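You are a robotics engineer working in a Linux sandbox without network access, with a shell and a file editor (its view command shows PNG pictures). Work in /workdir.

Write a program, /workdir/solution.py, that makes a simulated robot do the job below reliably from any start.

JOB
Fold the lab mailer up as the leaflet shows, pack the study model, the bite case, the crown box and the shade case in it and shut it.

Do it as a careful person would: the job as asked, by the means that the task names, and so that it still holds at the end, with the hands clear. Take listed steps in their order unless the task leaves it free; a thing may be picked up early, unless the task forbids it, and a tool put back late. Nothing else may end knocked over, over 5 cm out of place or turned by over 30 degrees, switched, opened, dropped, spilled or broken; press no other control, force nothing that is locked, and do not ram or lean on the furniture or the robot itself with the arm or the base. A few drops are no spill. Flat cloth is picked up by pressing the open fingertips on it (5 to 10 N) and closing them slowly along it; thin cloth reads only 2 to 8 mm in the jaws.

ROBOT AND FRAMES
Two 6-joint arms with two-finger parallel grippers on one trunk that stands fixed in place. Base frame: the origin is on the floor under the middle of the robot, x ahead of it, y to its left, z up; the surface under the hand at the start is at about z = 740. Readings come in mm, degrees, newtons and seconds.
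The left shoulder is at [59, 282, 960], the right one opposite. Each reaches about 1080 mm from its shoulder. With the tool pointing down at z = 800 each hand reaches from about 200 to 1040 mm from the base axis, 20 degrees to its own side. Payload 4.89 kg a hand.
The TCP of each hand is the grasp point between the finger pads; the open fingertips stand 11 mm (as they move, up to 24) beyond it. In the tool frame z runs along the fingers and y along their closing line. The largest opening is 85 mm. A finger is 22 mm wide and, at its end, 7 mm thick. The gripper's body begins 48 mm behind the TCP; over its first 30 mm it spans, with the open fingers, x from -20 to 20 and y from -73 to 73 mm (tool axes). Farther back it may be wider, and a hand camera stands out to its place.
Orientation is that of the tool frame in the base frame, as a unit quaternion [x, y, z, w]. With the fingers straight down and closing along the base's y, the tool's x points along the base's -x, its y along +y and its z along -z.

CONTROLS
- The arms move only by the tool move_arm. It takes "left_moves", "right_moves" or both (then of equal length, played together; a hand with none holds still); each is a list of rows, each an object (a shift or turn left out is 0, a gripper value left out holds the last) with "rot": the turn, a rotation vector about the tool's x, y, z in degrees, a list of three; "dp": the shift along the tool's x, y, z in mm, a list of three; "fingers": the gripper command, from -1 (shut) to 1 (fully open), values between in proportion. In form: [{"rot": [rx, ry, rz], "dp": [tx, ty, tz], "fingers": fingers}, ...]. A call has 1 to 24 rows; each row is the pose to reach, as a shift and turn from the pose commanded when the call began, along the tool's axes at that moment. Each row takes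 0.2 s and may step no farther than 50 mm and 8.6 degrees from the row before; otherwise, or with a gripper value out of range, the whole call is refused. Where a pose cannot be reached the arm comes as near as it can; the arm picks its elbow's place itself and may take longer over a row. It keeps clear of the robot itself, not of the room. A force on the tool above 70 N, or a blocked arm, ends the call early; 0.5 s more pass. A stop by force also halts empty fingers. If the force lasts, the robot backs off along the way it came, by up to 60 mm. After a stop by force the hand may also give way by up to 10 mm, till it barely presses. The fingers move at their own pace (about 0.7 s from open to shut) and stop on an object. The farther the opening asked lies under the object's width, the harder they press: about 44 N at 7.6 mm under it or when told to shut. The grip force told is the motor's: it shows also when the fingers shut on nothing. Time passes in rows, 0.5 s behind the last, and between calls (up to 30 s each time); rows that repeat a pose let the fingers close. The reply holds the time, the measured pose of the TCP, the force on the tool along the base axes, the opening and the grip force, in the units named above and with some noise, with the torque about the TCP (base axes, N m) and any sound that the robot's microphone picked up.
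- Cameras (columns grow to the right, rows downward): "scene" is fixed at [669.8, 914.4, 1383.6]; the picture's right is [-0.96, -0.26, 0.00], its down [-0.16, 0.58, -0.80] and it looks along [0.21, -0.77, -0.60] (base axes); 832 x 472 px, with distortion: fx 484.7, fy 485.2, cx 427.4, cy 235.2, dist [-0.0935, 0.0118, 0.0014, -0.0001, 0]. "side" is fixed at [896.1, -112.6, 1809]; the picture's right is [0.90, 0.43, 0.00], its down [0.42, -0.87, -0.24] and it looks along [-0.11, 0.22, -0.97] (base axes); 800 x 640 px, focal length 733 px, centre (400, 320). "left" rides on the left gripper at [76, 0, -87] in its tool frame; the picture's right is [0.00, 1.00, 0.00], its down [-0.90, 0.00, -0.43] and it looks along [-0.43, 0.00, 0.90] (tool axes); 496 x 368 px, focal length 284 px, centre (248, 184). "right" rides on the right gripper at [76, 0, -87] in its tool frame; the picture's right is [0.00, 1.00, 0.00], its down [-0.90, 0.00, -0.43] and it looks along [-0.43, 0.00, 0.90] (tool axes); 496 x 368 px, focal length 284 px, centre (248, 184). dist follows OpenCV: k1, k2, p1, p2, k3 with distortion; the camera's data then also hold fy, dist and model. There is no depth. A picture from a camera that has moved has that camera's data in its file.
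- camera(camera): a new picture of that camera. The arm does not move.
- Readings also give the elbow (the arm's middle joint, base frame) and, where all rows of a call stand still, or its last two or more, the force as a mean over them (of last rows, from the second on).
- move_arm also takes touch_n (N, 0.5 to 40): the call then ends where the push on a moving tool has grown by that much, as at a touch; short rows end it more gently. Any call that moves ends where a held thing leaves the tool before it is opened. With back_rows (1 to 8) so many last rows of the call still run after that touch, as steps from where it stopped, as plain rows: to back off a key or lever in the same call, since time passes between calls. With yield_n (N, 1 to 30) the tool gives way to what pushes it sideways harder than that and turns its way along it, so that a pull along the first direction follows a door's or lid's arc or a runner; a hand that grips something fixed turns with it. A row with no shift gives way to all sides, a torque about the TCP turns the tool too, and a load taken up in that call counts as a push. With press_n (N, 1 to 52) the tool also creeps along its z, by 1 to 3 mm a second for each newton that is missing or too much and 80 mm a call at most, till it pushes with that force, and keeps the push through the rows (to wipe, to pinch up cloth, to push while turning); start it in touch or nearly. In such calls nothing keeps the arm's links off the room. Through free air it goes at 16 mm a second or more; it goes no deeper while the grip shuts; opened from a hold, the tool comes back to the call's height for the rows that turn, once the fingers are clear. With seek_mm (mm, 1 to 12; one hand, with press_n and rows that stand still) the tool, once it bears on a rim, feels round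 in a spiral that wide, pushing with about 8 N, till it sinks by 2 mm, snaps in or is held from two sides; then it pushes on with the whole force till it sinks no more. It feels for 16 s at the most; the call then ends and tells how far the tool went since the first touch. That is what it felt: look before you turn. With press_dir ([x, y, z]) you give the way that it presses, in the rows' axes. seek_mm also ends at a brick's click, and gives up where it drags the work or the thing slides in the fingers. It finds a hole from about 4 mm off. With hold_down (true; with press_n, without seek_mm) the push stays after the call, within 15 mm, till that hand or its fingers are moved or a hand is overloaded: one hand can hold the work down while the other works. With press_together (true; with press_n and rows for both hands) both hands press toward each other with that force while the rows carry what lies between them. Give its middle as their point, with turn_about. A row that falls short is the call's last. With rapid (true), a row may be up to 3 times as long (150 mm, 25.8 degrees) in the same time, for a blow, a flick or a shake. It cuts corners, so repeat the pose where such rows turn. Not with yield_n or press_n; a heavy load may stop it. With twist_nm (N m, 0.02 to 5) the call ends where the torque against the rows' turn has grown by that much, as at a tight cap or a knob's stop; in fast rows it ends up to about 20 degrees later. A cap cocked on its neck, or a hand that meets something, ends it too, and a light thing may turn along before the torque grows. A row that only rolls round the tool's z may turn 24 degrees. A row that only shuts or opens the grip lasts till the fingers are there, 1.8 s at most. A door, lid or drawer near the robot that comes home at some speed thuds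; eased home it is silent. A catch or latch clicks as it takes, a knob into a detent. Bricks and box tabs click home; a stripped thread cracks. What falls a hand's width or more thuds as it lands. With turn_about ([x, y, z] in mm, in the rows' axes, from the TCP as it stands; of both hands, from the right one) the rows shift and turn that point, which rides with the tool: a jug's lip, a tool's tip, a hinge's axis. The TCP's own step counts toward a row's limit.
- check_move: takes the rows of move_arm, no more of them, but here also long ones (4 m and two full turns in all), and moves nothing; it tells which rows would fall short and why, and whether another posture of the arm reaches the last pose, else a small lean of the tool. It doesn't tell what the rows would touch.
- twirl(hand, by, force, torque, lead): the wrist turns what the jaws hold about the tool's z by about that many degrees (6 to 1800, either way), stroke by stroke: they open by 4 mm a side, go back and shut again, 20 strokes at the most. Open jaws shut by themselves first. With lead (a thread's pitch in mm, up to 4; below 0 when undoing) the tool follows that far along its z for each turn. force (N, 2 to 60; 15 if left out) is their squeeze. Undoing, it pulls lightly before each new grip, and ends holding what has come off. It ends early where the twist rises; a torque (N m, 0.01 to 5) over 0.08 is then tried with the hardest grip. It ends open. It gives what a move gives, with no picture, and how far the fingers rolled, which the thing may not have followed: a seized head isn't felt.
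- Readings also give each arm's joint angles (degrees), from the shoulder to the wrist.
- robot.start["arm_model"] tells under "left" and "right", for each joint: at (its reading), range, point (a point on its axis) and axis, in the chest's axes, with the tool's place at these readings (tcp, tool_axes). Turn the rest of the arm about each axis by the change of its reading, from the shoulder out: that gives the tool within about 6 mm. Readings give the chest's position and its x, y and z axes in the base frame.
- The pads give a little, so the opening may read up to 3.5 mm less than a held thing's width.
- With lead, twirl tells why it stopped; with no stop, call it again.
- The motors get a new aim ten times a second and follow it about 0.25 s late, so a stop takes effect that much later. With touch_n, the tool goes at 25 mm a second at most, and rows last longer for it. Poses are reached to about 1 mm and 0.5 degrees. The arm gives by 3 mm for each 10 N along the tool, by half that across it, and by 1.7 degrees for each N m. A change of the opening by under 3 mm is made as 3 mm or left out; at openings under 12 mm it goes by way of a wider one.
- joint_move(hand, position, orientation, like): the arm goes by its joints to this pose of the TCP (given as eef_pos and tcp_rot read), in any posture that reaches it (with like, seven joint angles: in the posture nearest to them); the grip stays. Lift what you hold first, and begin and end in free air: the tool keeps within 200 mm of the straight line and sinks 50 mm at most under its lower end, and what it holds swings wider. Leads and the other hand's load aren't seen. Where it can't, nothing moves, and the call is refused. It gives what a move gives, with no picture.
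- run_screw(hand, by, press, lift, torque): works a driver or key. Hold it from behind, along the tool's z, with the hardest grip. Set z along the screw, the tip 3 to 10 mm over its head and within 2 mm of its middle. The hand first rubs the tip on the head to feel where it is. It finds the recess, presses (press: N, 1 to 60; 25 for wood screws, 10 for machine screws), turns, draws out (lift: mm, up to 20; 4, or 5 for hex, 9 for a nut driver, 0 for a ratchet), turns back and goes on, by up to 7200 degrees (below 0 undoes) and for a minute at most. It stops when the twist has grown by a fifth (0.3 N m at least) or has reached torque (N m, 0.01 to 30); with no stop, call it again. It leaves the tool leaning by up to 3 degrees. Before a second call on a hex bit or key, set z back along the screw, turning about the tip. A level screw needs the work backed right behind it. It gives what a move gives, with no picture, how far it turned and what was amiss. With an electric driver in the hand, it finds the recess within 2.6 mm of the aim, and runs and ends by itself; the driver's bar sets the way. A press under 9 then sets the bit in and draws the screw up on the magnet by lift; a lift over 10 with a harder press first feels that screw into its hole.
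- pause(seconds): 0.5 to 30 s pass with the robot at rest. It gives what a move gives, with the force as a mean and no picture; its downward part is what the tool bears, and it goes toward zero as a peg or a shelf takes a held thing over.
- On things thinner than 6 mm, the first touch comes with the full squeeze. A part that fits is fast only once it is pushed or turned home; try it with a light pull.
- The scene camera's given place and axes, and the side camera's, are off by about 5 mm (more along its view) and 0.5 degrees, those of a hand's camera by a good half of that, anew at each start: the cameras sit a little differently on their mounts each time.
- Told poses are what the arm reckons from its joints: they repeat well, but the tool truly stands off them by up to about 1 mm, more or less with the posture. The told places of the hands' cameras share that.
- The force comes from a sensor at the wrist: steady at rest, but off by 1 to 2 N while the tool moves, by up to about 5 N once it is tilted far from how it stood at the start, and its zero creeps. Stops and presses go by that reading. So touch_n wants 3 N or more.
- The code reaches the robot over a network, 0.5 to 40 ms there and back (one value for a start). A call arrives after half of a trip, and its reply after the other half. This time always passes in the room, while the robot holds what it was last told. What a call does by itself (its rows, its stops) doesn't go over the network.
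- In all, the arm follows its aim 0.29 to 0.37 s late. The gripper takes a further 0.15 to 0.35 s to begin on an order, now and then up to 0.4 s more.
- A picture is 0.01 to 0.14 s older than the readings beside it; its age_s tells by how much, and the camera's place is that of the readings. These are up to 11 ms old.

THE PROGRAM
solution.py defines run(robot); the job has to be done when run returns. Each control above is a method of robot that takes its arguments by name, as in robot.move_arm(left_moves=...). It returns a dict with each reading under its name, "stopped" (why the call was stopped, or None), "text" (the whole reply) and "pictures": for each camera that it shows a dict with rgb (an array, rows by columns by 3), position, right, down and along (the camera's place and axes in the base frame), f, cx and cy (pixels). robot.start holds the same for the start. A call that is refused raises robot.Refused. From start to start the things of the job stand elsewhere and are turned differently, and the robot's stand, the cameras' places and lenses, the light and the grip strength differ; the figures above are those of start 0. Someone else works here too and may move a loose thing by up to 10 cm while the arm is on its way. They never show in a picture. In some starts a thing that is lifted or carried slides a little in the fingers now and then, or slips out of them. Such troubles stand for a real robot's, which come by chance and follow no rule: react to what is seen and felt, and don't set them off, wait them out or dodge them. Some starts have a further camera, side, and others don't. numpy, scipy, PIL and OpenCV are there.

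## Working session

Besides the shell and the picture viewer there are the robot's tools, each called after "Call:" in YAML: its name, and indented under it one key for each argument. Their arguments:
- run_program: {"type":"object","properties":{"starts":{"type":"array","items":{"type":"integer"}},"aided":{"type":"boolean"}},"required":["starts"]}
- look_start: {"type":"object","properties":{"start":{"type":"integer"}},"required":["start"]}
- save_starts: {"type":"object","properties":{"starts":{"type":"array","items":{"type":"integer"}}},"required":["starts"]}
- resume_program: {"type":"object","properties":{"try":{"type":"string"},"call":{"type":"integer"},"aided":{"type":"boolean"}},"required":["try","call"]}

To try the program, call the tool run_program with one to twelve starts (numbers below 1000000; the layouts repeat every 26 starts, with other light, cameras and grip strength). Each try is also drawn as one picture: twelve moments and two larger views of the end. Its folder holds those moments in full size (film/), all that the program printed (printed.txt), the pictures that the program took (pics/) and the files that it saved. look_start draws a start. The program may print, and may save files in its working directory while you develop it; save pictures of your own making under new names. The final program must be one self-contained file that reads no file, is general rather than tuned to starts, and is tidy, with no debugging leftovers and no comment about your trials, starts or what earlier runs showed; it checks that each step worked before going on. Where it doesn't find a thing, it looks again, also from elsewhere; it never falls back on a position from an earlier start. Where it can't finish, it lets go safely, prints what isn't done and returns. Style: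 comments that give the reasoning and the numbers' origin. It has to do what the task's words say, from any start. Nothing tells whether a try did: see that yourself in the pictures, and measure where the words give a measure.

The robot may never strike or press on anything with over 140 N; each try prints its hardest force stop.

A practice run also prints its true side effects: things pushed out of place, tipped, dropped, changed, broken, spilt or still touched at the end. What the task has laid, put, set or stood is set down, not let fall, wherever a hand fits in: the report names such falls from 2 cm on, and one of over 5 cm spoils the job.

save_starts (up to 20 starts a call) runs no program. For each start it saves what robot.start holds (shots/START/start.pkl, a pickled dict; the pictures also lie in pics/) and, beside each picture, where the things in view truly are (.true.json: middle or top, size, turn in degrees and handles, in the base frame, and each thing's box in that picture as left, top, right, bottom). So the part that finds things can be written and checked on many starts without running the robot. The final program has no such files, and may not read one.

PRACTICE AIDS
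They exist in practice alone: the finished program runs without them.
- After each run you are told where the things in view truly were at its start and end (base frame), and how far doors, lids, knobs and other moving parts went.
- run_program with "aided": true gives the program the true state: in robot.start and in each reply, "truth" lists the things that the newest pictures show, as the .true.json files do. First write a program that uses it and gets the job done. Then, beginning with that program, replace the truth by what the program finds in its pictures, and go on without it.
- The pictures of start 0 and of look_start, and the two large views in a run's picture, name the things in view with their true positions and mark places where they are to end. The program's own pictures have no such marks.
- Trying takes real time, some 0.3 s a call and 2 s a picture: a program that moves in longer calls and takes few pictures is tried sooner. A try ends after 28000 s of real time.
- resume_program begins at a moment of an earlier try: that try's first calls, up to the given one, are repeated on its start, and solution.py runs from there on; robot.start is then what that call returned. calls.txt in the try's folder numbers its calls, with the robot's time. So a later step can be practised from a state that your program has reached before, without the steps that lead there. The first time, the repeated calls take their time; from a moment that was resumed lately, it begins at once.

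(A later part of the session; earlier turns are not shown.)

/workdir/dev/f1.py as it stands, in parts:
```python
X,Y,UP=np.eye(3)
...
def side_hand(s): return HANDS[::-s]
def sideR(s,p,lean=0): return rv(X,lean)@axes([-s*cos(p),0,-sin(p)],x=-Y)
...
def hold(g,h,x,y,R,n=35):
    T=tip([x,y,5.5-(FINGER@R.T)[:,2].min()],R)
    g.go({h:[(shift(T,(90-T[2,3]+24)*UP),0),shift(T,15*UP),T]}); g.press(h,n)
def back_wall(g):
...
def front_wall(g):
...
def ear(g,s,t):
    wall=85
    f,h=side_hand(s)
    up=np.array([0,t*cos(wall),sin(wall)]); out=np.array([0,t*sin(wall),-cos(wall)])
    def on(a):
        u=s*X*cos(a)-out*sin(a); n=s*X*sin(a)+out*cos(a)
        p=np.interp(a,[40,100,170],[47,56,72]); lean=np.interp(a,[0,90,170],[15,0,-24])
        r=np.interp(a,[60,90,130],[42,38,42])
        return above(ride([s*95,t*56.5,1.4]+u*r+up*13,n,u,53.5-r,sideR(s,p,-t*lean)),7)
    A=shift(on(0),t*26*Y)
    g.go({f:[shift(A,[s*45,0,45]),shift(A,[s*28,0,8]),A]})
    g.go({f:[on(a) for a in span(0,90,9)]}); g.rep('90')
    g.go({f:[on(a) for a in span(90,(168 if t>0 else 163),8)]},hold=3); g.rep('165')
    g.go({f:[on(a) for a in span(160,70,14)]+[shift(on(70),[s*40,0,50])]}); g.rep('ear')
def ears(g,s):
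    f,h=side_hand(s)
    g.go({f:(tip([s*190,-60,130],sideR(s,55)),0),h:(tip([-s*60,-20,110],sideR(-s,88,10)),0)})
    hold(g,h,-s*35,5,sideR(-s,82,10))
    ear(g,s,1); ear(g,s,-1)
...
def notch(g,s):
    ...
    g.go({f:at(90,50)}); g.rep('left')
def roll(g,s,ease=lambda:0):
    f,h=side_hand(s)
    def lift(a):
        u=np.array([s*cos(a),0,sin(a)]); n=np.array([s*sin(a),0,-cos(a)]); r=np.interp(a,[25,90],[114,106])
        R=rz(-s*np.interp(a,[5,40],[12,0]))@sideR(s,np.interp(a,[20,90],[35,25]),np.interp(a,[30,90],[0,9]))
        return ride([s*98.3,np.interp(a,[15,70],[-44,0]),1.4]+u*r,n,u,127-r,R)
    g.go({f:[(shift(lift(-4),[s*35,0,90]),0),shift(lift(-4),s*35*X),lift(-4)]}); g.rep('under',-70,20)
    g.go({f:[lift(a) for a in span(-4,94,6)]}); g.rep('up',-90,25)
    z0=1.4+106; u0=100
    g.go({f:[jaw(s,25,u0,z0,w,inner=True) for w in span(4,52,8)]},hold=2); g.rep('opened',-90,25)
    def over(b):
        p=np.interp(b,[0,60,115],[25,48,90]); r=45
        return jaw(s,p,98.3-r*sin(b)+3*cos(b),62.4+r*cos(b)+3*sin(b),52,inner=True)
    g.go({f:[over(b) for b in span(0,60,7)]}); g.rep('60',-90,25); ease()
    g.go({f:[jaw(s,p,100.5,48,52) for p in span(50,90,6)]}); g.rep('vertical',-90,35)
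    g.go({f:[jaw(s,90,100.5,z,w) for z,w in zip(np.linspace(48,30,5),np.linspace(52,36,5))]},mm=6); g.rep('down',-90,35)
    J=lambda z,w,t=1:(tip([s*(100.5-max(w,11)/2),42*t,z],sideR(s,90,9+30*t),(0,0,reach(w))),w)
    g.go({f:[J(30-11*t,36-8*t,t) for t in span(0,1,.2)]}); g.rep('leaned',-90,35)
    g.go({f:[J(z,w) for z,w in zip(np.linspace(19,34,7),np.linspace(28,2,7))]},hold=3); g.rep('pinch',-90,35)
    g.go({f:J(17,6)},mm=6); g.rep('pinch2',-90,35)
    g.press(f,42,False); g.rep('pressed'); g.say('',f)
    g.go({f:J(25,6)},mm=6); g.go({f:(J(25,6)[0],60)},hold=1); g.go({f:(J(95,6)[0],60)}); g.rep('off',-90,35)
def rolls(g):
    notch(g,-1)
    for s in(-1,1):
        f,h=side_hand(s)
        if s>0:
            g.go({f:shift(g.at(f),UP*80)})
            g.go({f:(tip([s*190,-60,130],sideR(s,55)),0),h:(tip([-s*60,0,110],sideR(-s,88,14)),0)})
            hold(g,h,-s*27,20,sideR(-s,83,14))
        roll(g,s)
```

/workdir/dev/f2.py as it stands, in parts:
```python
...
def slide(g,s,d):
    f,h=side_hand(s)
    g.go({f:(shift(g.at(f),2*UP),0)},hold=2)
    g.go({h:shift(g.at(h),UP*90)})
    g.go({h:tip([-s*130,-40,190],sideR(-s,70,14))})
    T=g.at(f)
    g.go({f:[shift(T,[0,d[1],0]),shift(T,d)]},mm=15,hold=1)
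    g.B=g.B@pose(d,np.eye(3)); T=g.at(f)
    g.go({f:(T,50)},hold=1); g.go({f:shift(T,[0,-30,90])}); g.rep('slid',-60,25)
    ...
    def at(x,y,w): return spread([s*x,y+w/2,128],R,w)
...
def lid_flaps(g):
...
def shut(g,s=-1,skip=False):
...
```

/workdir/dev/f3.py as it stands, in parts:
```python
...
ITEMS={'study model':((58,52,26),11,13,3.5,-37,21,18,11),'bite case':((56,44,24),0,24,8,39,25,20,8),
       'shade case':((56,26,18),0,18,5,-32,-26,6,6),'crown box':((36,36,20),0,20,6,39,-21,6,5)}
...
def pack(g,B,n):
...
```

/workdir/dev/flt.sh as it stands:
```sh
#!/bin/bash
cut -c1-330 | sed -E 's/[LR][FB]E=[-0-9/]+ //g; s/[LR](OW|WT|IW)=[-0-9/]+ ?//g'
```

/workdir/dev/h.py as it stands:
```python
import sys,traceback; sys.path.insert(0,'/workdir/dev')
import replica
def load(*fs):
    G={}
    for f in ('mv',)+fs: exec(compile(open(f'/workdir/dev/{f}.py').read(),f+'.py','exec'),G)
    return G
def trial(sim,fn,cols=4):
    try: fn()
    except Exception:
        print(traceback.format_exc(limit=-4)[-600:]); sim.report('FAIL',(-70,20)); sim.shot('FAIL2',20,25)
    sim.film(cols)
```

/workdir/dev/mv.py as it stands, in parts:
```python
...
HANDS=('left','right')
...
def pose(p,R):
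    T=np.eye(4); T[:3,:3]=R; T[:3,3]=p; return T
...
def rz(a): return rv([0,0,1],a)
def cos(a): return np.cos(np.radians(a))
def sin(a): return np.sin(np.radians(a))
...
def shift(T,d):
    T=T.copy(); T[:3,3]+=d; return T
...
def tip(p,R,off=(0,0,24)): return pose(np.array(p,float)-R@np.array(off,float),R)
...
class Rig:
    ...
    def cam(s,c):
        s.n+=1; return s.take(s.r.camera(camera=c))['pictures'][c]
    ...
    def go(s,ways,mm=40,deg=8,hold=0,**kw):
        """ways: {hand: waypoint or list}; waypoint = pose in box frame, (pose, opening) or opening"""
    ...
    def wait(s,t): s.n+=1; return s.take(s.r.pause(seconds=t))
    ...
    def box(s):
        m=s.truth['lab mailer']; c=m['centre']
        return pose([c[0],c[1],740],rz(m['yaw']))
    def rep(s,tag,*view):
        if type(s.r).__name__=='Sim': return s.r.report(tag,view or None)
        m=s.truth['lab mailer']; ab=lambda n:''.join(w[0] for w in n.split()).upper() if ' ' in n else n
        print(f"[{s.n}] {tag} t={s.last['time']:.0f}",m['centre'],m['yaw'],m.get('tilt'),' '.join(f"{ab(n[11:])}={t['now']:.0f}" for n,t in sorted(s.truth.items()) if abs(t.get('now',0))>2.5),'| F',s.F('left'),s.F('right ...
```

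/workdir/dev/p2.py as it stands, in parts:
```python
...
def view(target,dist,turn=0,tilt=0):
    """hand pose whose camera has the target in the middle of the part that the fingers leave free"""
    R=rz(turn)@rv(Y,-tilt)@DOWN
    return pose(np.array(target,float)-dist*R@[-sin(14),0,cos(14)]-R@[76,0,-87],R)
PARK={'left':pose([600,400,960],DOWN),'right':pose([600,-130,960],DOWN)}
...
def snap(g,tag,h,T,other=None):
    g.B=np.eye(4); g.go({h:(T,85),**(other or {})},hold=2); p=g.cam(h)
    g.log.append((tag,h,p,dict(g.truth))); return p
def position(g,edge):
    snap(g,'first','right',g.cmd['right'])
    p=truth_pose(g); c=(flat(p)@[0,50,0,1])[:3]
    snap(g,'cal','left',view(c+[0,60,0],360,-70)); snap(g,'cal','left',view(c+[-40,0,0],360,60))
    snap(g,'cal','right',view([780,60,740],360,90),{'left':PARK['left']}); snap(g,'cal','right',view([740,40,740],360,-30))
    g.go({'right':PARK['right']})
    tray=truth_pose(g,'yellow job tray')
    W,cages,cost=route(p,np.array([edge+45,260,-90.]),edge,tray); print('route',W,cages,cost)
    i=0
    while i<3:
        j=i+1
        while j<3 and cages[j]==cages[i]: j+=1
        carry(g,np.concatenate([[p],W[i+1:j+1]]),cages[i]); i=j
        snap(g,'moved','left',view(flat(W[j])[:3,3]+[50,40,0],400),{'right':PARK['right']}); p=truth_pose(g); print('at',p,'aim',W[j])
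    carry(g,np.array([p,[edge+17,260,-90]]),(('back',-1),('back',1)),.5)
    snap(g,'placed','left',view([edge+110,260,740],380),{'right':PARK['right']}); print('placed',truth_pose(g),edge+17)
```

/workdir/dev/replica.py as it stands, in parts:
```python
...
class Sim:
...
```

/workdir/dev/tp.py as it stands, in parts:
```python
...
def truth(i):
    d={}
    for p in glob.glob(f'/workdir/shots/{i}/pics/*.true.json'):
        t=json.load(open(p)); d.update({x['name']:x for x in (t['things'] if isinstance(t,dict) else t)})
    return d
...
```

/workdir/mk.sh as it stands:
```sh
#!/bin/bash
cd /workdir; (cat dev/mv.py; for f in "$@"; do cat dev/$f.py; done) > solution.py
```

View /workdir/v/a.png

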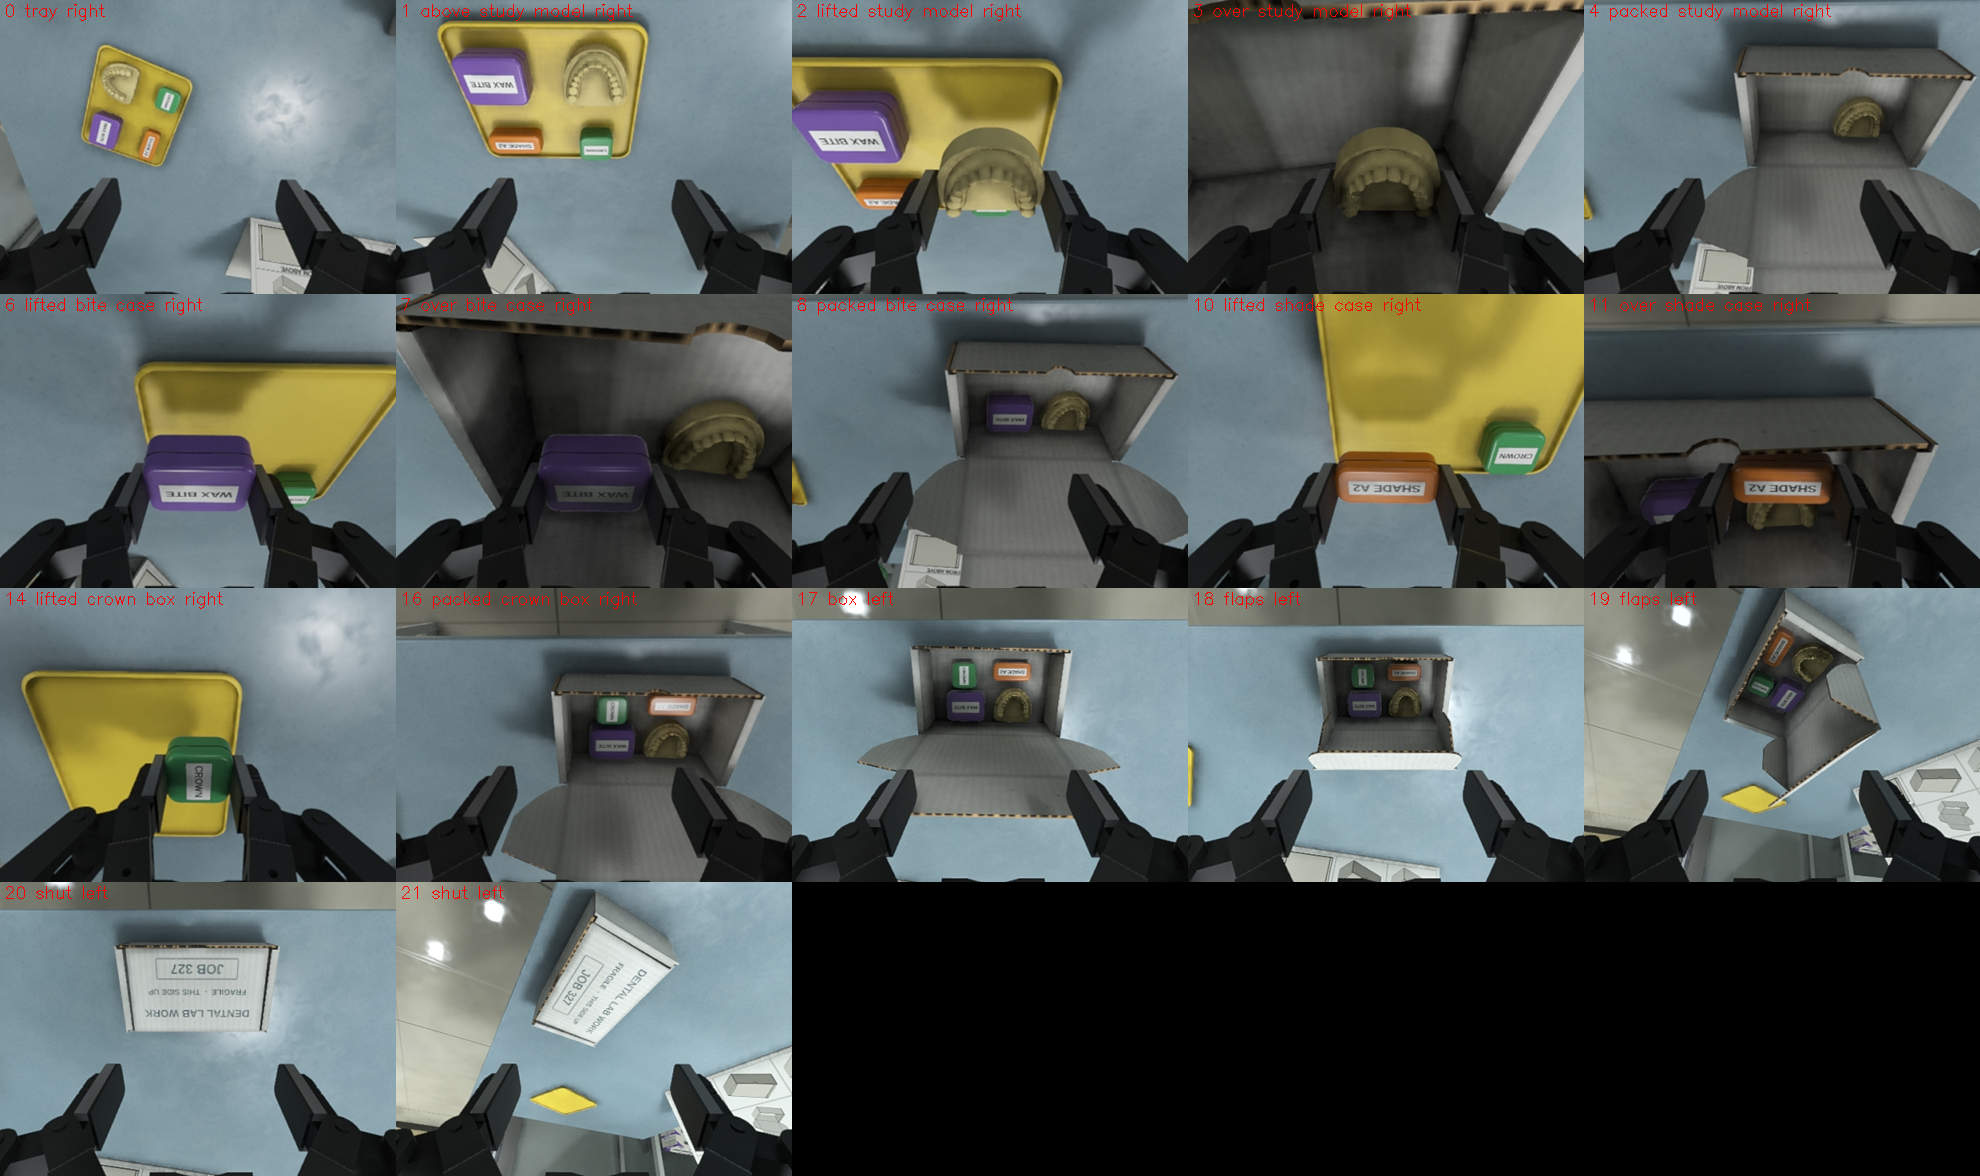

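```bash
cd /workdir && python - <<'E'
s=open('dev/f1.py').read()
s=s.replace("hold=3); g.rep('165')","hold=3); g.wait(2); g.rep('165')")
s=s.replace("hold(g,h,-s*35,5,sideR(-s,82,10))","hold(g,h,-s*35,5,sideR(-s,82,10))")
s=s.replace("np.linspace(19,34,7)","np.linspace(19,31,7)")
s=s.replace("def roll(g,s,ease=lambda:0):","def roll(g,s,last=False):").replace("; ease()","")
s=s.replace("    g.go({f:J(25,6)},mm=6); g.go({f:(J(25,6)[0],60)}","    g.go({f:J(25,6)},mm=6)\n    if last: return\n    g.go({f:(J(25,6)[0],60)}")
s=s[:s.index('def rolls')]+'''def rolls(g):
    for s in(-1,1):
        f,h=side_hand(s)
        if s>0: g.go({f:shift(g.at(f),UP*80)})
        g.go({f:(tip([s*190,-60,130],sideR(s,55)),0),h:(tip([-s*60,0,110],sideR(-s,88,14)),0)})
        hold(g,h,-s*27,20,sideR(-s,83,14))
        if s<0: notch(g,s)
        roll(g,s,s>0)
'''
open('dev/f1.py','w').write(s)
s=open('dev/f2.py').read()
s=s.replace("TK=118","TK=123")
s=s.replace("    g.go({f:(shift(g.at(f),2*UP),0)},hold=2)\n","    g.go({f:0},hold=2)\n")
open('dev/f2.py','w').write(s)
s=open('dev/p2.py').read()
s=s.replace("R@[-sin(14),0,cos(14)]","R@[-sin(17),0,cos(17)]").replace("LOW=-1","LOW=-1.5")
s=s.replace("g.B=np.eye(4); g.go({h:(T,85),**(other or {})},hold=2); p=g.cam(h)","B=g.B; g.B=np.eye(4); g.go({h:(T,85),**(other or {})},hold=2); p=g.cam(h); g.B=B")
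open('dev/p2.py','w').write(s)
E
cat > dev/x7.py <<'E'
def clear(g,*hands):
    """hands out of the box and up beside it"""
    hands=hands or HANDS; S={'left':-1,'right':1}
    g.go({h:shift(g.at(h),UP*50) for h in hands})
    g.go({h:tip([S[h]*230,-90,230],sideR(S[h],80)) for h in hands})
def top(g,tag,extra=False):
    c=g.B[:3,3]; snap(g,tag,'left',view(c+[0,0,30],380,0,-8)); g.rep(tag)
    if extra: snap(g,tag,'left',view(c+[0,0,40],380,-75,22))
    if tag!='back': g.B=g.box()
    g.go({'left':tip([-230,-60,230],sideR(-1,80))})
def job(g):
    back_wall(g); T=g.at('left'); clear(g,'left'); top(g,'back',True); g.go({'left':(T,0)})
    front_wall(g); clear(g); top(g,'walls',True)
    ears(g,1); ears(g,-1); clear(g); top(g,'ears',True)
    rolls(g); slide(g,1,[85,75,0]); clear(g); top(g,'box',True); B=g.B
    snap(g,'tray','right',view([780,-200,745],380))
    for n in ITEMS: pack(g,B,n)
    g.B=B; clear(g,'right'); top(g,'packed')
    lid_flaps(g); clear(g); top(g,'flaps',True)
    shut(g); clear(g); top(g,'shut',True)
E
cat > dev/x5.py <<'E'
def crude_edge(c):
    Xg,Yg=np.meshgrid(np.arange(520,680.),np.arange(-100,600.,2)); d=np.stack([Xg,Yg,0*Xg+740],-1)-c['position']; z=d@c['along']
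    im=cv2.remap(c['rgb'],(c['f']*(d@c['right'])/z+c['cx']-.5).astype('f4'),(c['f']*(d@c['down'])/z+c['cy']-.5).astype('f4'),cv2.INTER_LINEAR).astype(float)
    b=im[...,2]-im[...,0]; return 522+np.median(b[:,4:]-b[:,:-4],0).argmax()
def run(robot):
    g=Rig(robot); g.log=[]
    try:
        edge=crude_edge(snap(g,'first','left',view([770,230,740],440),{'right':(view([760,-170,740],400),85)})); print('edge',edge)
        position(g,edge); g.B=g.box(); job(g)
    finally: pickle.dump(g.log,open('log.pkl','wb'))
E
sed -i "s/view(\[edge+110,260,740\],380)/view([edge+90,260,740],400)/" dev/p2.py
./mk.sh f1 f2 f3 p1 p2 x7 x5
cat > dev/t6.py <<'E'
from h import *
G=load('f1','f2','f3','p1','p2','x7'); globals().update(G)
e=int(sys.argv[1]); B=pose([e+17,260,740],rz(-90))
its={'study model':([789,-324,753],[58,52,26],-22),'bite case':([868,-357,752],[56,44,24],-22),'crown box':([816,-250,750],[36,36,20],-22),'shade case':([896,-287,749],[56,26,18],-22)}
sim=replica.Sim(B,e,items=its)
g=Rig(sim); g.log=[]
def it(g,n):
    m=g.truth[n]; m['tilt']=0; return pose([*m['centre'][:2],m['centre'][2]-m['size'][2]/2],rz(m['yaw']))
G['item_truth']=it; G['DWELL']=6
sim.shot=lambda *a,**k:0
def f():
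    snap(g,'placed','left',view([e+90,260,740],400),{'right':PARK['right']}); g.B=B; job(g)
trial(sim,f,5)
E
cd dev; (python t6.py 565 > ../v/o1.txt 2>&1 & python t6.py 625 > ../v/o2.txt 2>&1; wait); for f in ../v/o1.txt ../v/o2.txt; do echo; grep -B2 -E "WARN|STOP|FAIL|Error" $f | ./flt.sh | cut -c1-220| head -50; done; grep -A1 -E "^== (back|walls|ears|box|packed|flaps|shut|seesaw|slid|top held|held|on ears|under) " ../v/o1.txt | ./flt.sh | cut -c1-200 | grep -v "^--"
```

```text
== 135 t=52 [578.6 264.1 741.4] yaw -90.7 FW=142/142 BW=74/140 lid=-0/9 RBE=-4/15
     touch: L pad > base 26, R knuckle > front wall 2, R coupler > front wall 2, L housing > back wall 1, R pad > front wall 30, L backing > base 6
     WARN: L cam/R hand 9, L hand/R hand 9
== front t=61 [578.5 263.5 741.4] yaw -91.0 FW=83/142 BW=75/140 lid=-0/9 RBE=-4/15
     touch: L pad > base 28, L backing > base 6, R pad > front wall 29, L housing > back wall 0
     WARN: L hand/R hand 9, L cam/R hand 9
--
== 90 t=109 [571.9 288.3 741.4] yaw -55.6 FW=73/142 BW=91/140 lid=-1/9 RLW=26/55
     touch: L pad > base 37, R coupler > front wall 1, R pad > base 37, L pad > L back ear 9, L pad > back wall 16, L camera > L lid wing 1
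  STOP 58 the force on the tool passed its limit
--
           ~~~~~~^^^^^^^^^^^^
  File "mv.py", line 70, in play
    if 'limit' in why or 'blocked' in why: raise SystemError('force stop')
                                           ^^^^^^^^^^^^^^^^^^^^^^^^^^^^^^^
SystemError: force stop

== FAIL t=112 [569.2 258.5 741.3] yaw -51.3 FW=83/142 BW=91/140 lid=23/25 LLW=-6/14 RLW=26/55

== 135 t=52 [638.8 264.  741.4] yaw -90.7 FW=142/142 BW=74/140 lid=-0/9 RBE=-4/15
     touch: L pad > base 26, R knuckle > front wall 2, R coupler > front wall 2, L housing > back wall 1, R pad > front wall 30, L backing > base 3
     WARN: L cam/R hand 9, L hand/R hand 9
== front t=60 [638.6 263.4 741.4] yaw -91.0 FW=83/142 BW=75/140 lid=-0/9 RBE=-4/15
     touch: L pad > base 27, L backing > base 7, R pad > front wall 29, L housing > back wall 0
     WARN: L hand/R hand 9, L cam/R hand 9
--
== off t=175 [663.6 268.9 741.4] yaw -78.7 FW=83/142 BW=79/140 lid=-0/9 LLW=63/120 RLW=30/63 
     touch: L pad > base 16, R pad > base 40, L pad > L outer wall 12
  STOP 99 the force on the tool passed its limit
--
           ~~~~~~^^^^^^^^^^^^
  File "mv.py", line 70, in play
    if 'limit' in why or 'blocked' in why: raise SystemError('force stop')
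                                           ^^^^^^^^^^^^^^^^^^^^^^^^^^^^^^^
SystemError: force stop

== FAIL t=182 [663.5 269.  741.4] yaw -78.6 FW=83/142 BW=79/140 lid=-0/9 LLW=63/120 RLW=30/63 
== seesaw t=7 [581.4 260.  744.8] yaw -90.0 
     touch: R pad > front wall 1
== held t=13 [582.  260.  741.4] yaw -90.0 BW=7/7 lid=5/5
     touch: L backing > tuck flap 2, R pad > base 36
== back t=28 [576.8 264.  741.4] yaw -90.9 BW=79/140 lid=-0/9 RBE=-4/15
     touch: R pad > base 39, L pad > back wall 18, L pad > lid 16, R housing > lid 2
== back t=32 [577.3 264.2 741.4] yaw -90.7 BW=79/140 lid=-0/9 RBE=-4/15
     touch: R pad > base 38
== under t=47 [577.7 264.2 741.4] yaw -90.5 BW=74/140 lid=-0/9 RBE=-4/15
     touch: R pad > base 38, R pad > front wall 0, L housing > lid 0, L pad > base 17, L housing > back wall 0, R knuckle > front wall 2, R coupler > front wall 2
== walls t=67 [578.9 263.6 741.5] yaw -91.2 FW=83/142 BW=79/140 lid=-0/9 RBE=-4/15
     touch: L pad > base 17, L housing > back wall 0, L housing > lid 0
```

```bash
cd /workdir/dev; sed -n '/^== walls/,$p' ../v/o1.txt | cut -c1-250 | head -24; echo; sed -n '/^== walls/,$p' ../v/o2.txt | cut -c1-250 | head -40
```

```text
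== walls t=67 [578.9 263.6 741.5] yaw -91.2 FW=83/142 BW=79/140 lid=-0/9 LFE=-1/12 LBE=-2/13 RFE=-1/11 RBE=-4/15
     touch: L pad > base 17, L housing > back wall 0, L housing > lid 0
== 90 t=81 [578.6 263.8 741.4] yaw -91.2 FW=83/142 BW=83/140 lid=-0/9 LFE=-1/12 LBE=-2/13 RFE=-1/11 RBE=89/90
     touch: L pad > base 41, R pad > R back ear 4, R backing > R back ear 2
== 165 t=86 [581.6 264.6 741.4] yaw -87.7 FW=83/142 BW=75/140 lid=-0/9 LFE=-1/12 LBE=-2/13 RFE=-1/11 RBE=155/155 RLW=26/55
     touch: L pad > base 39, R backing > R back ear 2, R housing > R lid wing 16, R pad > R back ear 2
== ear t=88 [581.5 264.5 741.3] yaw -87.6 FW=83/142 BW=79/140 lid=-0/9 LFE=-1/12 LBE=-2/13 RFE=-1/11 RBE=88/155 RLW=26/55
     touch: L pad > base 38, R pad > R back ear 2, R backing > R back ear 1
== 90 t=92 [597.  268.2 742.2] yaw -77.9 FW=104/142 BW=79/140 lid=-0/9 LFE=-1/12 LBE=-2/13 RFE=12/12 RBE=88/155 RLW=26/55
     touch: L pad > base 42, R pad > R front ear 19
== 165 t=98 [599.4 284.5 742.3] yaw -74.8 FW=105/142 BW=79/140 lid=-0/9 LFE=-1/12 LBE=-2/13 RFE=12/12 RBE=88/155 RLW=26/55
     touch: L pad > base 40, R pad > R front ear 18, R pad > front wall 32, R link > R front ear 7, R link > front wall 12
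== ear t=100 [599.7 284.1 741.4] yaw -74.4 FW=83/142 BW=79/140 lid=-0/9 LFE=-1/12 LBE=-2/13 RFE=2/12 RBE=88/155 RLW=26/55
     touch: L pad > base 40, R link > front wall 7, R link > R front ear 5
== 90 t=109 [571.9 288.3 741.4] yaw -55.6 FW=73/142 BW=91/140 lid=-1/9 LFE=-1/12 LBE=-2/13 RFE=2/12 RBE=88/155 RLW=26/55
     touch: L pad > base 37, R coupler > front wall 1, R pad > base 37, L pad > L back ear 9, L pad > back wall 16, L camera > L lid wing 1
  STOP 58 the force on the tool passed its limit
k (most recent call last):
  File "f1.py", line 63, in ears
    ear(g,s,1); ear(g,s,-1)
    ~~~^^^^^^^
  File "f1.py", line 57, in ear
    g.go({f:[on(a) for a in span(90,(168 if t>0 else 163),8)]},hold=3); g.wait(2); g.rep('165')
    ~~~~^^^^^^^^^^^^^^^^^^^^^^^^^^^^^^^^^^^^^^^^^^^^^^^^^^^^^^^^^^^^^^

== walls t=67 [639.  263.5 741.5] yaw -91.1 FW=83/142 BW=79/140 lid=-0/9 LFE=-1/11 LBE=-2/13 RFE=-1/11 RBE=-4/15
     touch: L pad > base 17, L housing > back wall 0, L housing > lid 0
== 90 t=80 [638.6 263.7 741.4] yaw -91.3 FW=83/142 BW=83/140 lid=-0/9 LFE=-1/11 LBE=-2/13 RFE=-1/11 RBE=90/90
     touch: L pad > base 38, R pad > R back ear 5, R backing > R back ear 2
== 165 t=85 [641.7 264.5 741.4] yaw -87.8 FW=83/142 BW=75/140 lid=-0/9 LFE=-1/11 LBE=-2/13 RFE=-1/11 RBE=155/155 RLW=30/63
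     touch: L pad > base 38, R backing > R back ear 3, R housing > R lid wing 15, R pad > R back ear 2
== ear t=87 [641.6 264.4 741.4] yaw -87.6 FW=83/142 BW=79/140 lid=-0/9 LFE=-1/11 LBE=-2/13 RFE=-1/11 RBE=88/155 RLW=30/63
     touch: L pad > base 38, R pad > R back ear 2, R backing > R back ear 1
== 90 t=92 [657.3 268.3 742.2] yaw -77.8 FW=104/142 BW=79/140 lid=-0/9 LFE=-1/11 LBE=-2/13 RFE=12/12 RBE=88/155 RLW=30/63
     touch: L pad > base 43, R pad > R front ear 18
== 165 t=97 [658.8 269.7 742.1] yaw -74.9 FW=110/142 BW=79/140 lid=-0/9 LFE=-1/11 LBE=-2/13 RFE=7/12 RBE=88/155 RLW=30/63 ROW=-2/3
     touch: L pad > base 38, R pad > R front ear 18, R pad > front wall 16, R link > front wall 6
== ear t=99 [659.9 270.2 741.4] yaw -73.5 FW=83/142 BW=79/140 lid=-0/9 LFE=-1/11 LBE=-2/13 RFE=1/12 RBE=88/155 RLW=30/63 ROW=0/3
     touch: L pad > base 39, R link > front wall 4, R pad > front wall 10, R link > R front ear 1
== 90 t=109 [659.8 267.4 741.4] yaw -73.9 FW=83/142 BW=91/140 lid=5/9 LFE=-1/11 LBE=116/116 LLW=73/73 RFE=1/12 RBE=88/155 RLW=30/63 ROW=0/3
     touch: L pad > base 35, R coupler > front wall 0, R pad > base 37, L pad > L back ear 11, L coupler > L lid wing 5, L backing > L back ear 18, L driver > L lid wing 2
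== 165 t=114 [662.5 267.6 741.4] yaw -76.4 FW=83/142 BW=77/140 lid=-0/9 LFE=-1/11 LBE=157/157 LLW=62/118 RFE=1/12 RBE=88/155 RLW=30/63 ROW=0/3
     touch: R pad > base 37, L driver > L lid wing 3, L coupler > L lid wing 8, L pad > L back ear 4, L palm > L lid wing 2, L housing > L lid wing 7
== ear t=116 [662.4 267.9 741.4] yaw -76.5 FW=83/142 BW=79/140 lid=-0/9 LFE=-1/11 LBE=89/157 LLW=62/118 RFE=1/12 RBE=88/155 RLW=30/63 ROW=0/3
     touch: R pad > base 35, L pad > L back ear 2, L housing > L lid wing 2, L coupler > L lid wing 0
== 90 t=120 [662.4 268.2 741.4] yaw -76.5 FW=83/142 BW=79/140 lid=-0/9 LFE=3/14 LBE=89/157 LLW=62/118 RFE=1/12 RBE=88/155 RLW=30/63 ROW=0/3
     touch: R pad > base 35, L pad > L front ear 10, R coupler > front wall 1
== 165 t=125 [662.4 268.3 741.4] yaw -76.6 FW=83/142 BW=70/140 lid=-1/9 LFE=3/14 LBE=89/157 LLW=56/120 RFE=1/12 RBE=88/155 RLW=30/63 ROW=0/3
     touch: R pad > base 35, L housing > L lid wing 4, L wrist > L lid wing 0
== ear t=128 [662.4 268.3 741.4] yaw -76.6 FW=83/142 BW=79/140 lid=-0/9 LFE=3/14 LBE=89/157 LLW=63/120 RFE=1/12 RBE=88/155 RLW=30/63 ROW=0/3
     touch: R pad > base 35, L wrist > L lid wing 0, L housing > L lid wing 2
== ears t=134 [662.4 268.3 741.5] yaw -76.6 FW=83/142 BW=79/140 lid=-0/9 LFE=3/14 LBE=89/157 LLW=63/120 RFE=1/12 RBE=88/155 RLW=30/63 ROW=-0/3
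     touch: R pad > base 34
== on ears t=147 [662.7 268.4 741.4] yaw -76.8 FW=83/142 BW=75/140 lid=-1/9 LFE=3/14 LBE=89/157 LLW=77/120 RFE=1/12 RBE=88/155 RLW=30/63 ROW=0/3
     touch: R pad > base 36, L backing > L lid wing 2, L knuckle > L lid wing 1, L link > L lid wing 0
== raised t=150 [663.1 268.5 741.3] yaw -77.3 FW=83/142 BW=87/140 lid=-3/9 LFE=3/14 LBE=91/157 LLW=80/120 RFE=1/12 RBE=88/155 RLW=30/63 ROW=0/3
     touch: R pad > base 36, L link > L lid wing 1, L knuckle > L lid wing 1, L pad > L back ear 8, L palm > L lid wing 3, L coupler > L lid wing 2
== left t=151 [663.1 268.5 741.4] yaw -77.4 FW=83/142 BW=79/140 lid=-0/9 LFE=3/14 LBE=89/157 LLW=63/120 RFE=1/12 RBE=88/155 RLW=30/63 ROW=0/3
     touch: R pad > base 36, L palm > L lid wing 1, L link > L lid wing 1, L pad > L back ear 6, L coupler > L lid wing 1
== under t=155 [663.1 268.5 741.4] yaw -77.6 FW=83/142 BW=79/140 lid=-0/9 LFE=3/14 LBE=89/157 LLW=63/120 RFE=1/12 RBE=88/155 RLW=30/63 ROW=0/3
     touch: R pad > base 36
== up t=159 [663.2 268.7 741.4] yaw -77.9 FW=83/142 BW=79/140 lid=-0/9 LFE=3/14 LBE=89/157 LLW=63/120 LWT=23/51 LIW=-0/11 RFE=1/12 RBE=88/155 RLW=30/63 ROW=0/3
     touch: R pad > base 37, L backing > L inner wall 4, L pad > L inner wall 3
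== opened t=161 [663.2 268.7 741.4] yaw -78.0 FW=83/142 BW=79/140 lid=-0/9 LFE=3/14 LBE=89/157 LLW=63/120 LWT=23/51 LIW=-0/11 RFE=1/12 RBE=88/155 RLW=30/63 ROW=0/3
     touch: R pad > base 36
```

```bash
cd /workdir; ls; ls dev; cat mk.sh; cat dev/mv.py
```

```text
dev
geo0.py
mk.sh
mont.py
pics
runs
shots
solution.py
start0
v
e1.py
e2.py
e3.py
e4.py
e5.py
e6.py
e7.py
f1.py
f1_ok.py
f2.py
f2_ok.py
f3.py
flt.sh
h.py
kin.py
lib.py
lm.py
mv.py
o2.py
o3.py
ortho.py
p1.py
p2.py
replica.py
t0.py
t1.py
t2.py
t3.py
t4.py
t5.py
t6.py
tp.py
x1.py
x2.py
x3.py
x4.py
x5.py
x6.py
x7.py
#!/bin/bash
cd /workdir; (cat dev/mv.py; for f in "$@"; do cat dev/$f.py; done) > solution.py
import numpy as np, cv2, pickle, re
from scipy.spatial.transform import Rotation as Rot
np.set_printoptions(precision=1, suppress=True, linewidth=200)
HANDS=('left','right')
def unit(v):
    v=np.asarray(v,float); return v/np.linalg.norm(v)
def pose(p,R):
    T=np.eye(4); T[:3,:3]=R; T[:3,3]=p; return T
def rv(ax,a): return cv2.Rodrigues(unit(ax)*np.radians(a))[0]
def rz(a): return rv([0,0,1],a)
def cos(a): return np.cos(np.radians(a))
def sin(a): return np.sin(np.radians(a))
def axes(z,x=None,y=None):
    z=unit(z)
    if x is not None:
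        x=np.asarray(x,float); x=unit(x-z*(x@z)); y=np.cross(z,x)
    else:
        y=np.asarray(y,float); y=unit(y-z*(y@z)); x=np.cross(y,z)
    return np.stack([x,y,z],1)
def between(A,B,t):
    r=Rot.from_matrix(A[:3,:3].T@B[:3,:3]).as_rotvec()
    return pose(A[:3,3]*(1-t)+B[:3,3]*t,A[:3,:3]@Rot.from_rotvec(r*t).as_matrix())
def gap(A,B):
    return np.linalg.norm(A[:3,3]-B[:3,3]),np.degrees(Rot.from_matrix(A[:3,:3].T@B[:3,:3]).magnitude())
def shift(T,d):
    T=T.copy(); T[:3,3]+=d; return T
def reach(w): return np.sqrt(57.5**2-(w/2-5.8)**2)-33.2
def tip(p,R,off=(0,0,24)): return pose(np.array(p,float)-R@np.array(off,float),R)
CAMR=axes([-0.43,0,0.90],y=[0,1,0])
def look_pose(eye,target,right):
    R=axes(np.array(target,float)-eye,y=right)@CAMR.T
    return pose(np.array(eye,float)-R@np.array([76,0,-87.]),R)
def span(a,b,step): return np.linspace(a,b,int(np.ceil(abs(b-a)/step))+1)
class Rig:
    def __init__(s,robot):
        s.r=robot; s.last=robot.start; s.cmd={h:s.meas(h) for h in HANDS}; s.w={h:s.width(h) for h in HANDS}; s.n=0; s.truth={}; s.take(robot.start); s.B=np.eye(4); s.pressing=set()
    def meas(s,h): return pose(s.last[h+'_eef_pos'],Rot.from_quat(s.last[h+'_tcp_rot']).as_matrix())
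    def width(s,h): return s.last[h+'_grip_width']
    def F(s,h): return s.B[:3,:3].T@s.last[h+'_force']
    def at(s,h): return np.linalg.inv(s.B)@s.cmd[h]
    def take(s,rep):
        if 'left_eef_pos' in rep: s.last=rep
        t=rep.get('truth')
        if t:
            if isinstance(t,dict): t=t.get('things',t)
            for x in t: s.truth[x['name']]=x
        for l in rep.get('text','').split('\n'):
            if l and not re.match(r'(time|left|right|chest|stopped|truth|taken)',l): print('   TEXT',s.n,l[:200])
        return rep
    def cam(s,c):
        s.n+=1; return s.take(s.r.camera(camera=c))['pictures'][c]
    def play(s,paths,**kw):
        n=len(next(iter(paths.values()))); i=0
        while i<n:
            a={}; k=min(24,n-i)
            for h,p in paths.items():
                inv=np.linalg.inv(s.cmd[h]); rows=a[h+'_moves']=[]
                for T,w in p[i:i+24]:
                    D=inv@T; row={'dp':D[:3,3].tolist(),'rot':Rot.from_matrix(D[:3,:3]).as_rotvec(degrees=True).tolist()}
                    if abs(w-s.w[h])>.01: row['fingers']=float(np.clip(w/42.5-1,-1,1))
                    rows.append(row); s.w[h]=w
                s.cmd[h]=T
            s.n+=1; rep=s.take(s.r.move_arm(**a,**kw)); why=rep['stopped'] or ''
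            short='out of reach' in rep['text']
            if short: print('  SHORT',s.n,[l for l in rep['text'].split('\n') if 'out of reach' in l])
            if why or short or 'press_n' in kw:
                for h in paths: s.cmd[h]=s.meas(h)
                if why and 'as much as was asked' not in why:
                    print('  STOP',s.n,why)
                    if 'limit' in why or 'blocked' in why: raise SystemError('force stop')
                if short: raise SystemError('short')
                if 'left the tool' in why:
                    k=max(1,int(re.search(r'row (\d+)',why)[1])-2)
                    for h in paths: s.w[h]=-1 if i+k<n else s.w[h]
                elif why: break
            i+=k
        return rep
    def go(s,ways,mm=40,deg=8,hold=0,**kw):
        """ways: {hand: waypoint or list}; waypoint = pose in box frame, (pose, opening) or opening"""
        ways={h:(t if isinstance(t,list) else [t]) for h,t in ways.items()}
        for h in s.pressing&set(ways):
            s.play({h:[(shift(s.cmd[h],[0,0,z]),s.w[h]) for z in(6,12,18,22,22,22)]}); s.cmd[h]=s.meas(h); s.pressing.remove(h)
        paths={h:[] for h in ways}; cur={h:(s.cmd[h],s.w[h]) for h in ways}
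        for k in range(max(map(len,ways.values()))):
            nx={}
            for h,t in ways.items():
                t=t[min(k,len(t)-1)]
                nx[h]=(s.B@t[0],t[1]) if isinstance(t,tuple) else (cur[h][0],t) if np.isscalar(t) else (s.B@t,cur[h][1])
            n=max(1,*[int(np.ceil(max(np.array(gap(cur[h][0],nx[h][0]))/(mm,deg))-1e-6)) for h in ways])
            for h in ways: paths[h]+=[(between(cur[h][0],nx[h][0],(i+1)/n),nx[h][1]) for i in range(n)]
            cur=nx
        for h in ways: paths[h]+=[paths[h][-1]]*hold
        return s.play(paths,**kw)
    def press(s,h,n=35,stay=True):
        if stay: s.pressing.add(h)
        return s.play({h:[(s.cmd[h],s.w[h])]*4},press_n=n,hold_down=stay,press_dir=(s.cmd[h][:3,:3].T@[0,0,-1]).tolist())
    def wait(s,t): s.n+=1; return s.take(s.r.pause(seconds=t))
    def say(s,tag,*hs):
        for h in hs:
            print(f"[{s.n}] {tag} {h} p",(np.linalg.inv(s.B)@s.meas(h))[:3,3],'err',s.B[:3,:3].T@(s.meas(h)[:3,3]-s.cmd[h][:3,3]),'%.1f'%gap(s.meas(h),s.cmd[h])[1],'F',s.F(h),'w',s.width(h),s.last[h+'_grasp_force'])
    def box(s):
        m=s.truth['lab mailer']; c=m['centre']
        return pose([c[0],c[1],740],rz(m['yaw']))
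    def rep(s,tag,*view):
        if type(s.r).__name__=='Sim': return s.r.report(tag,view or None)
        m=s.truth['lab mailer']; ab=lambda n:''.join(w[0] for w in n.split()).upper() if ' ' in n else n
        print(f"[{s.n}] {tag} t={s.last['time']:.0f}",m['centre'],m['yaw'],m.get('tilt'),' '.join(f"{ab(n[11:])}={t['now']:.0f}" for n,t in sorted(s.truth.items()) if abs(t.get('now',0))>2.5),'| F',s.F('left'),s.F('right'),s.width('left'),s.width('right'))
```

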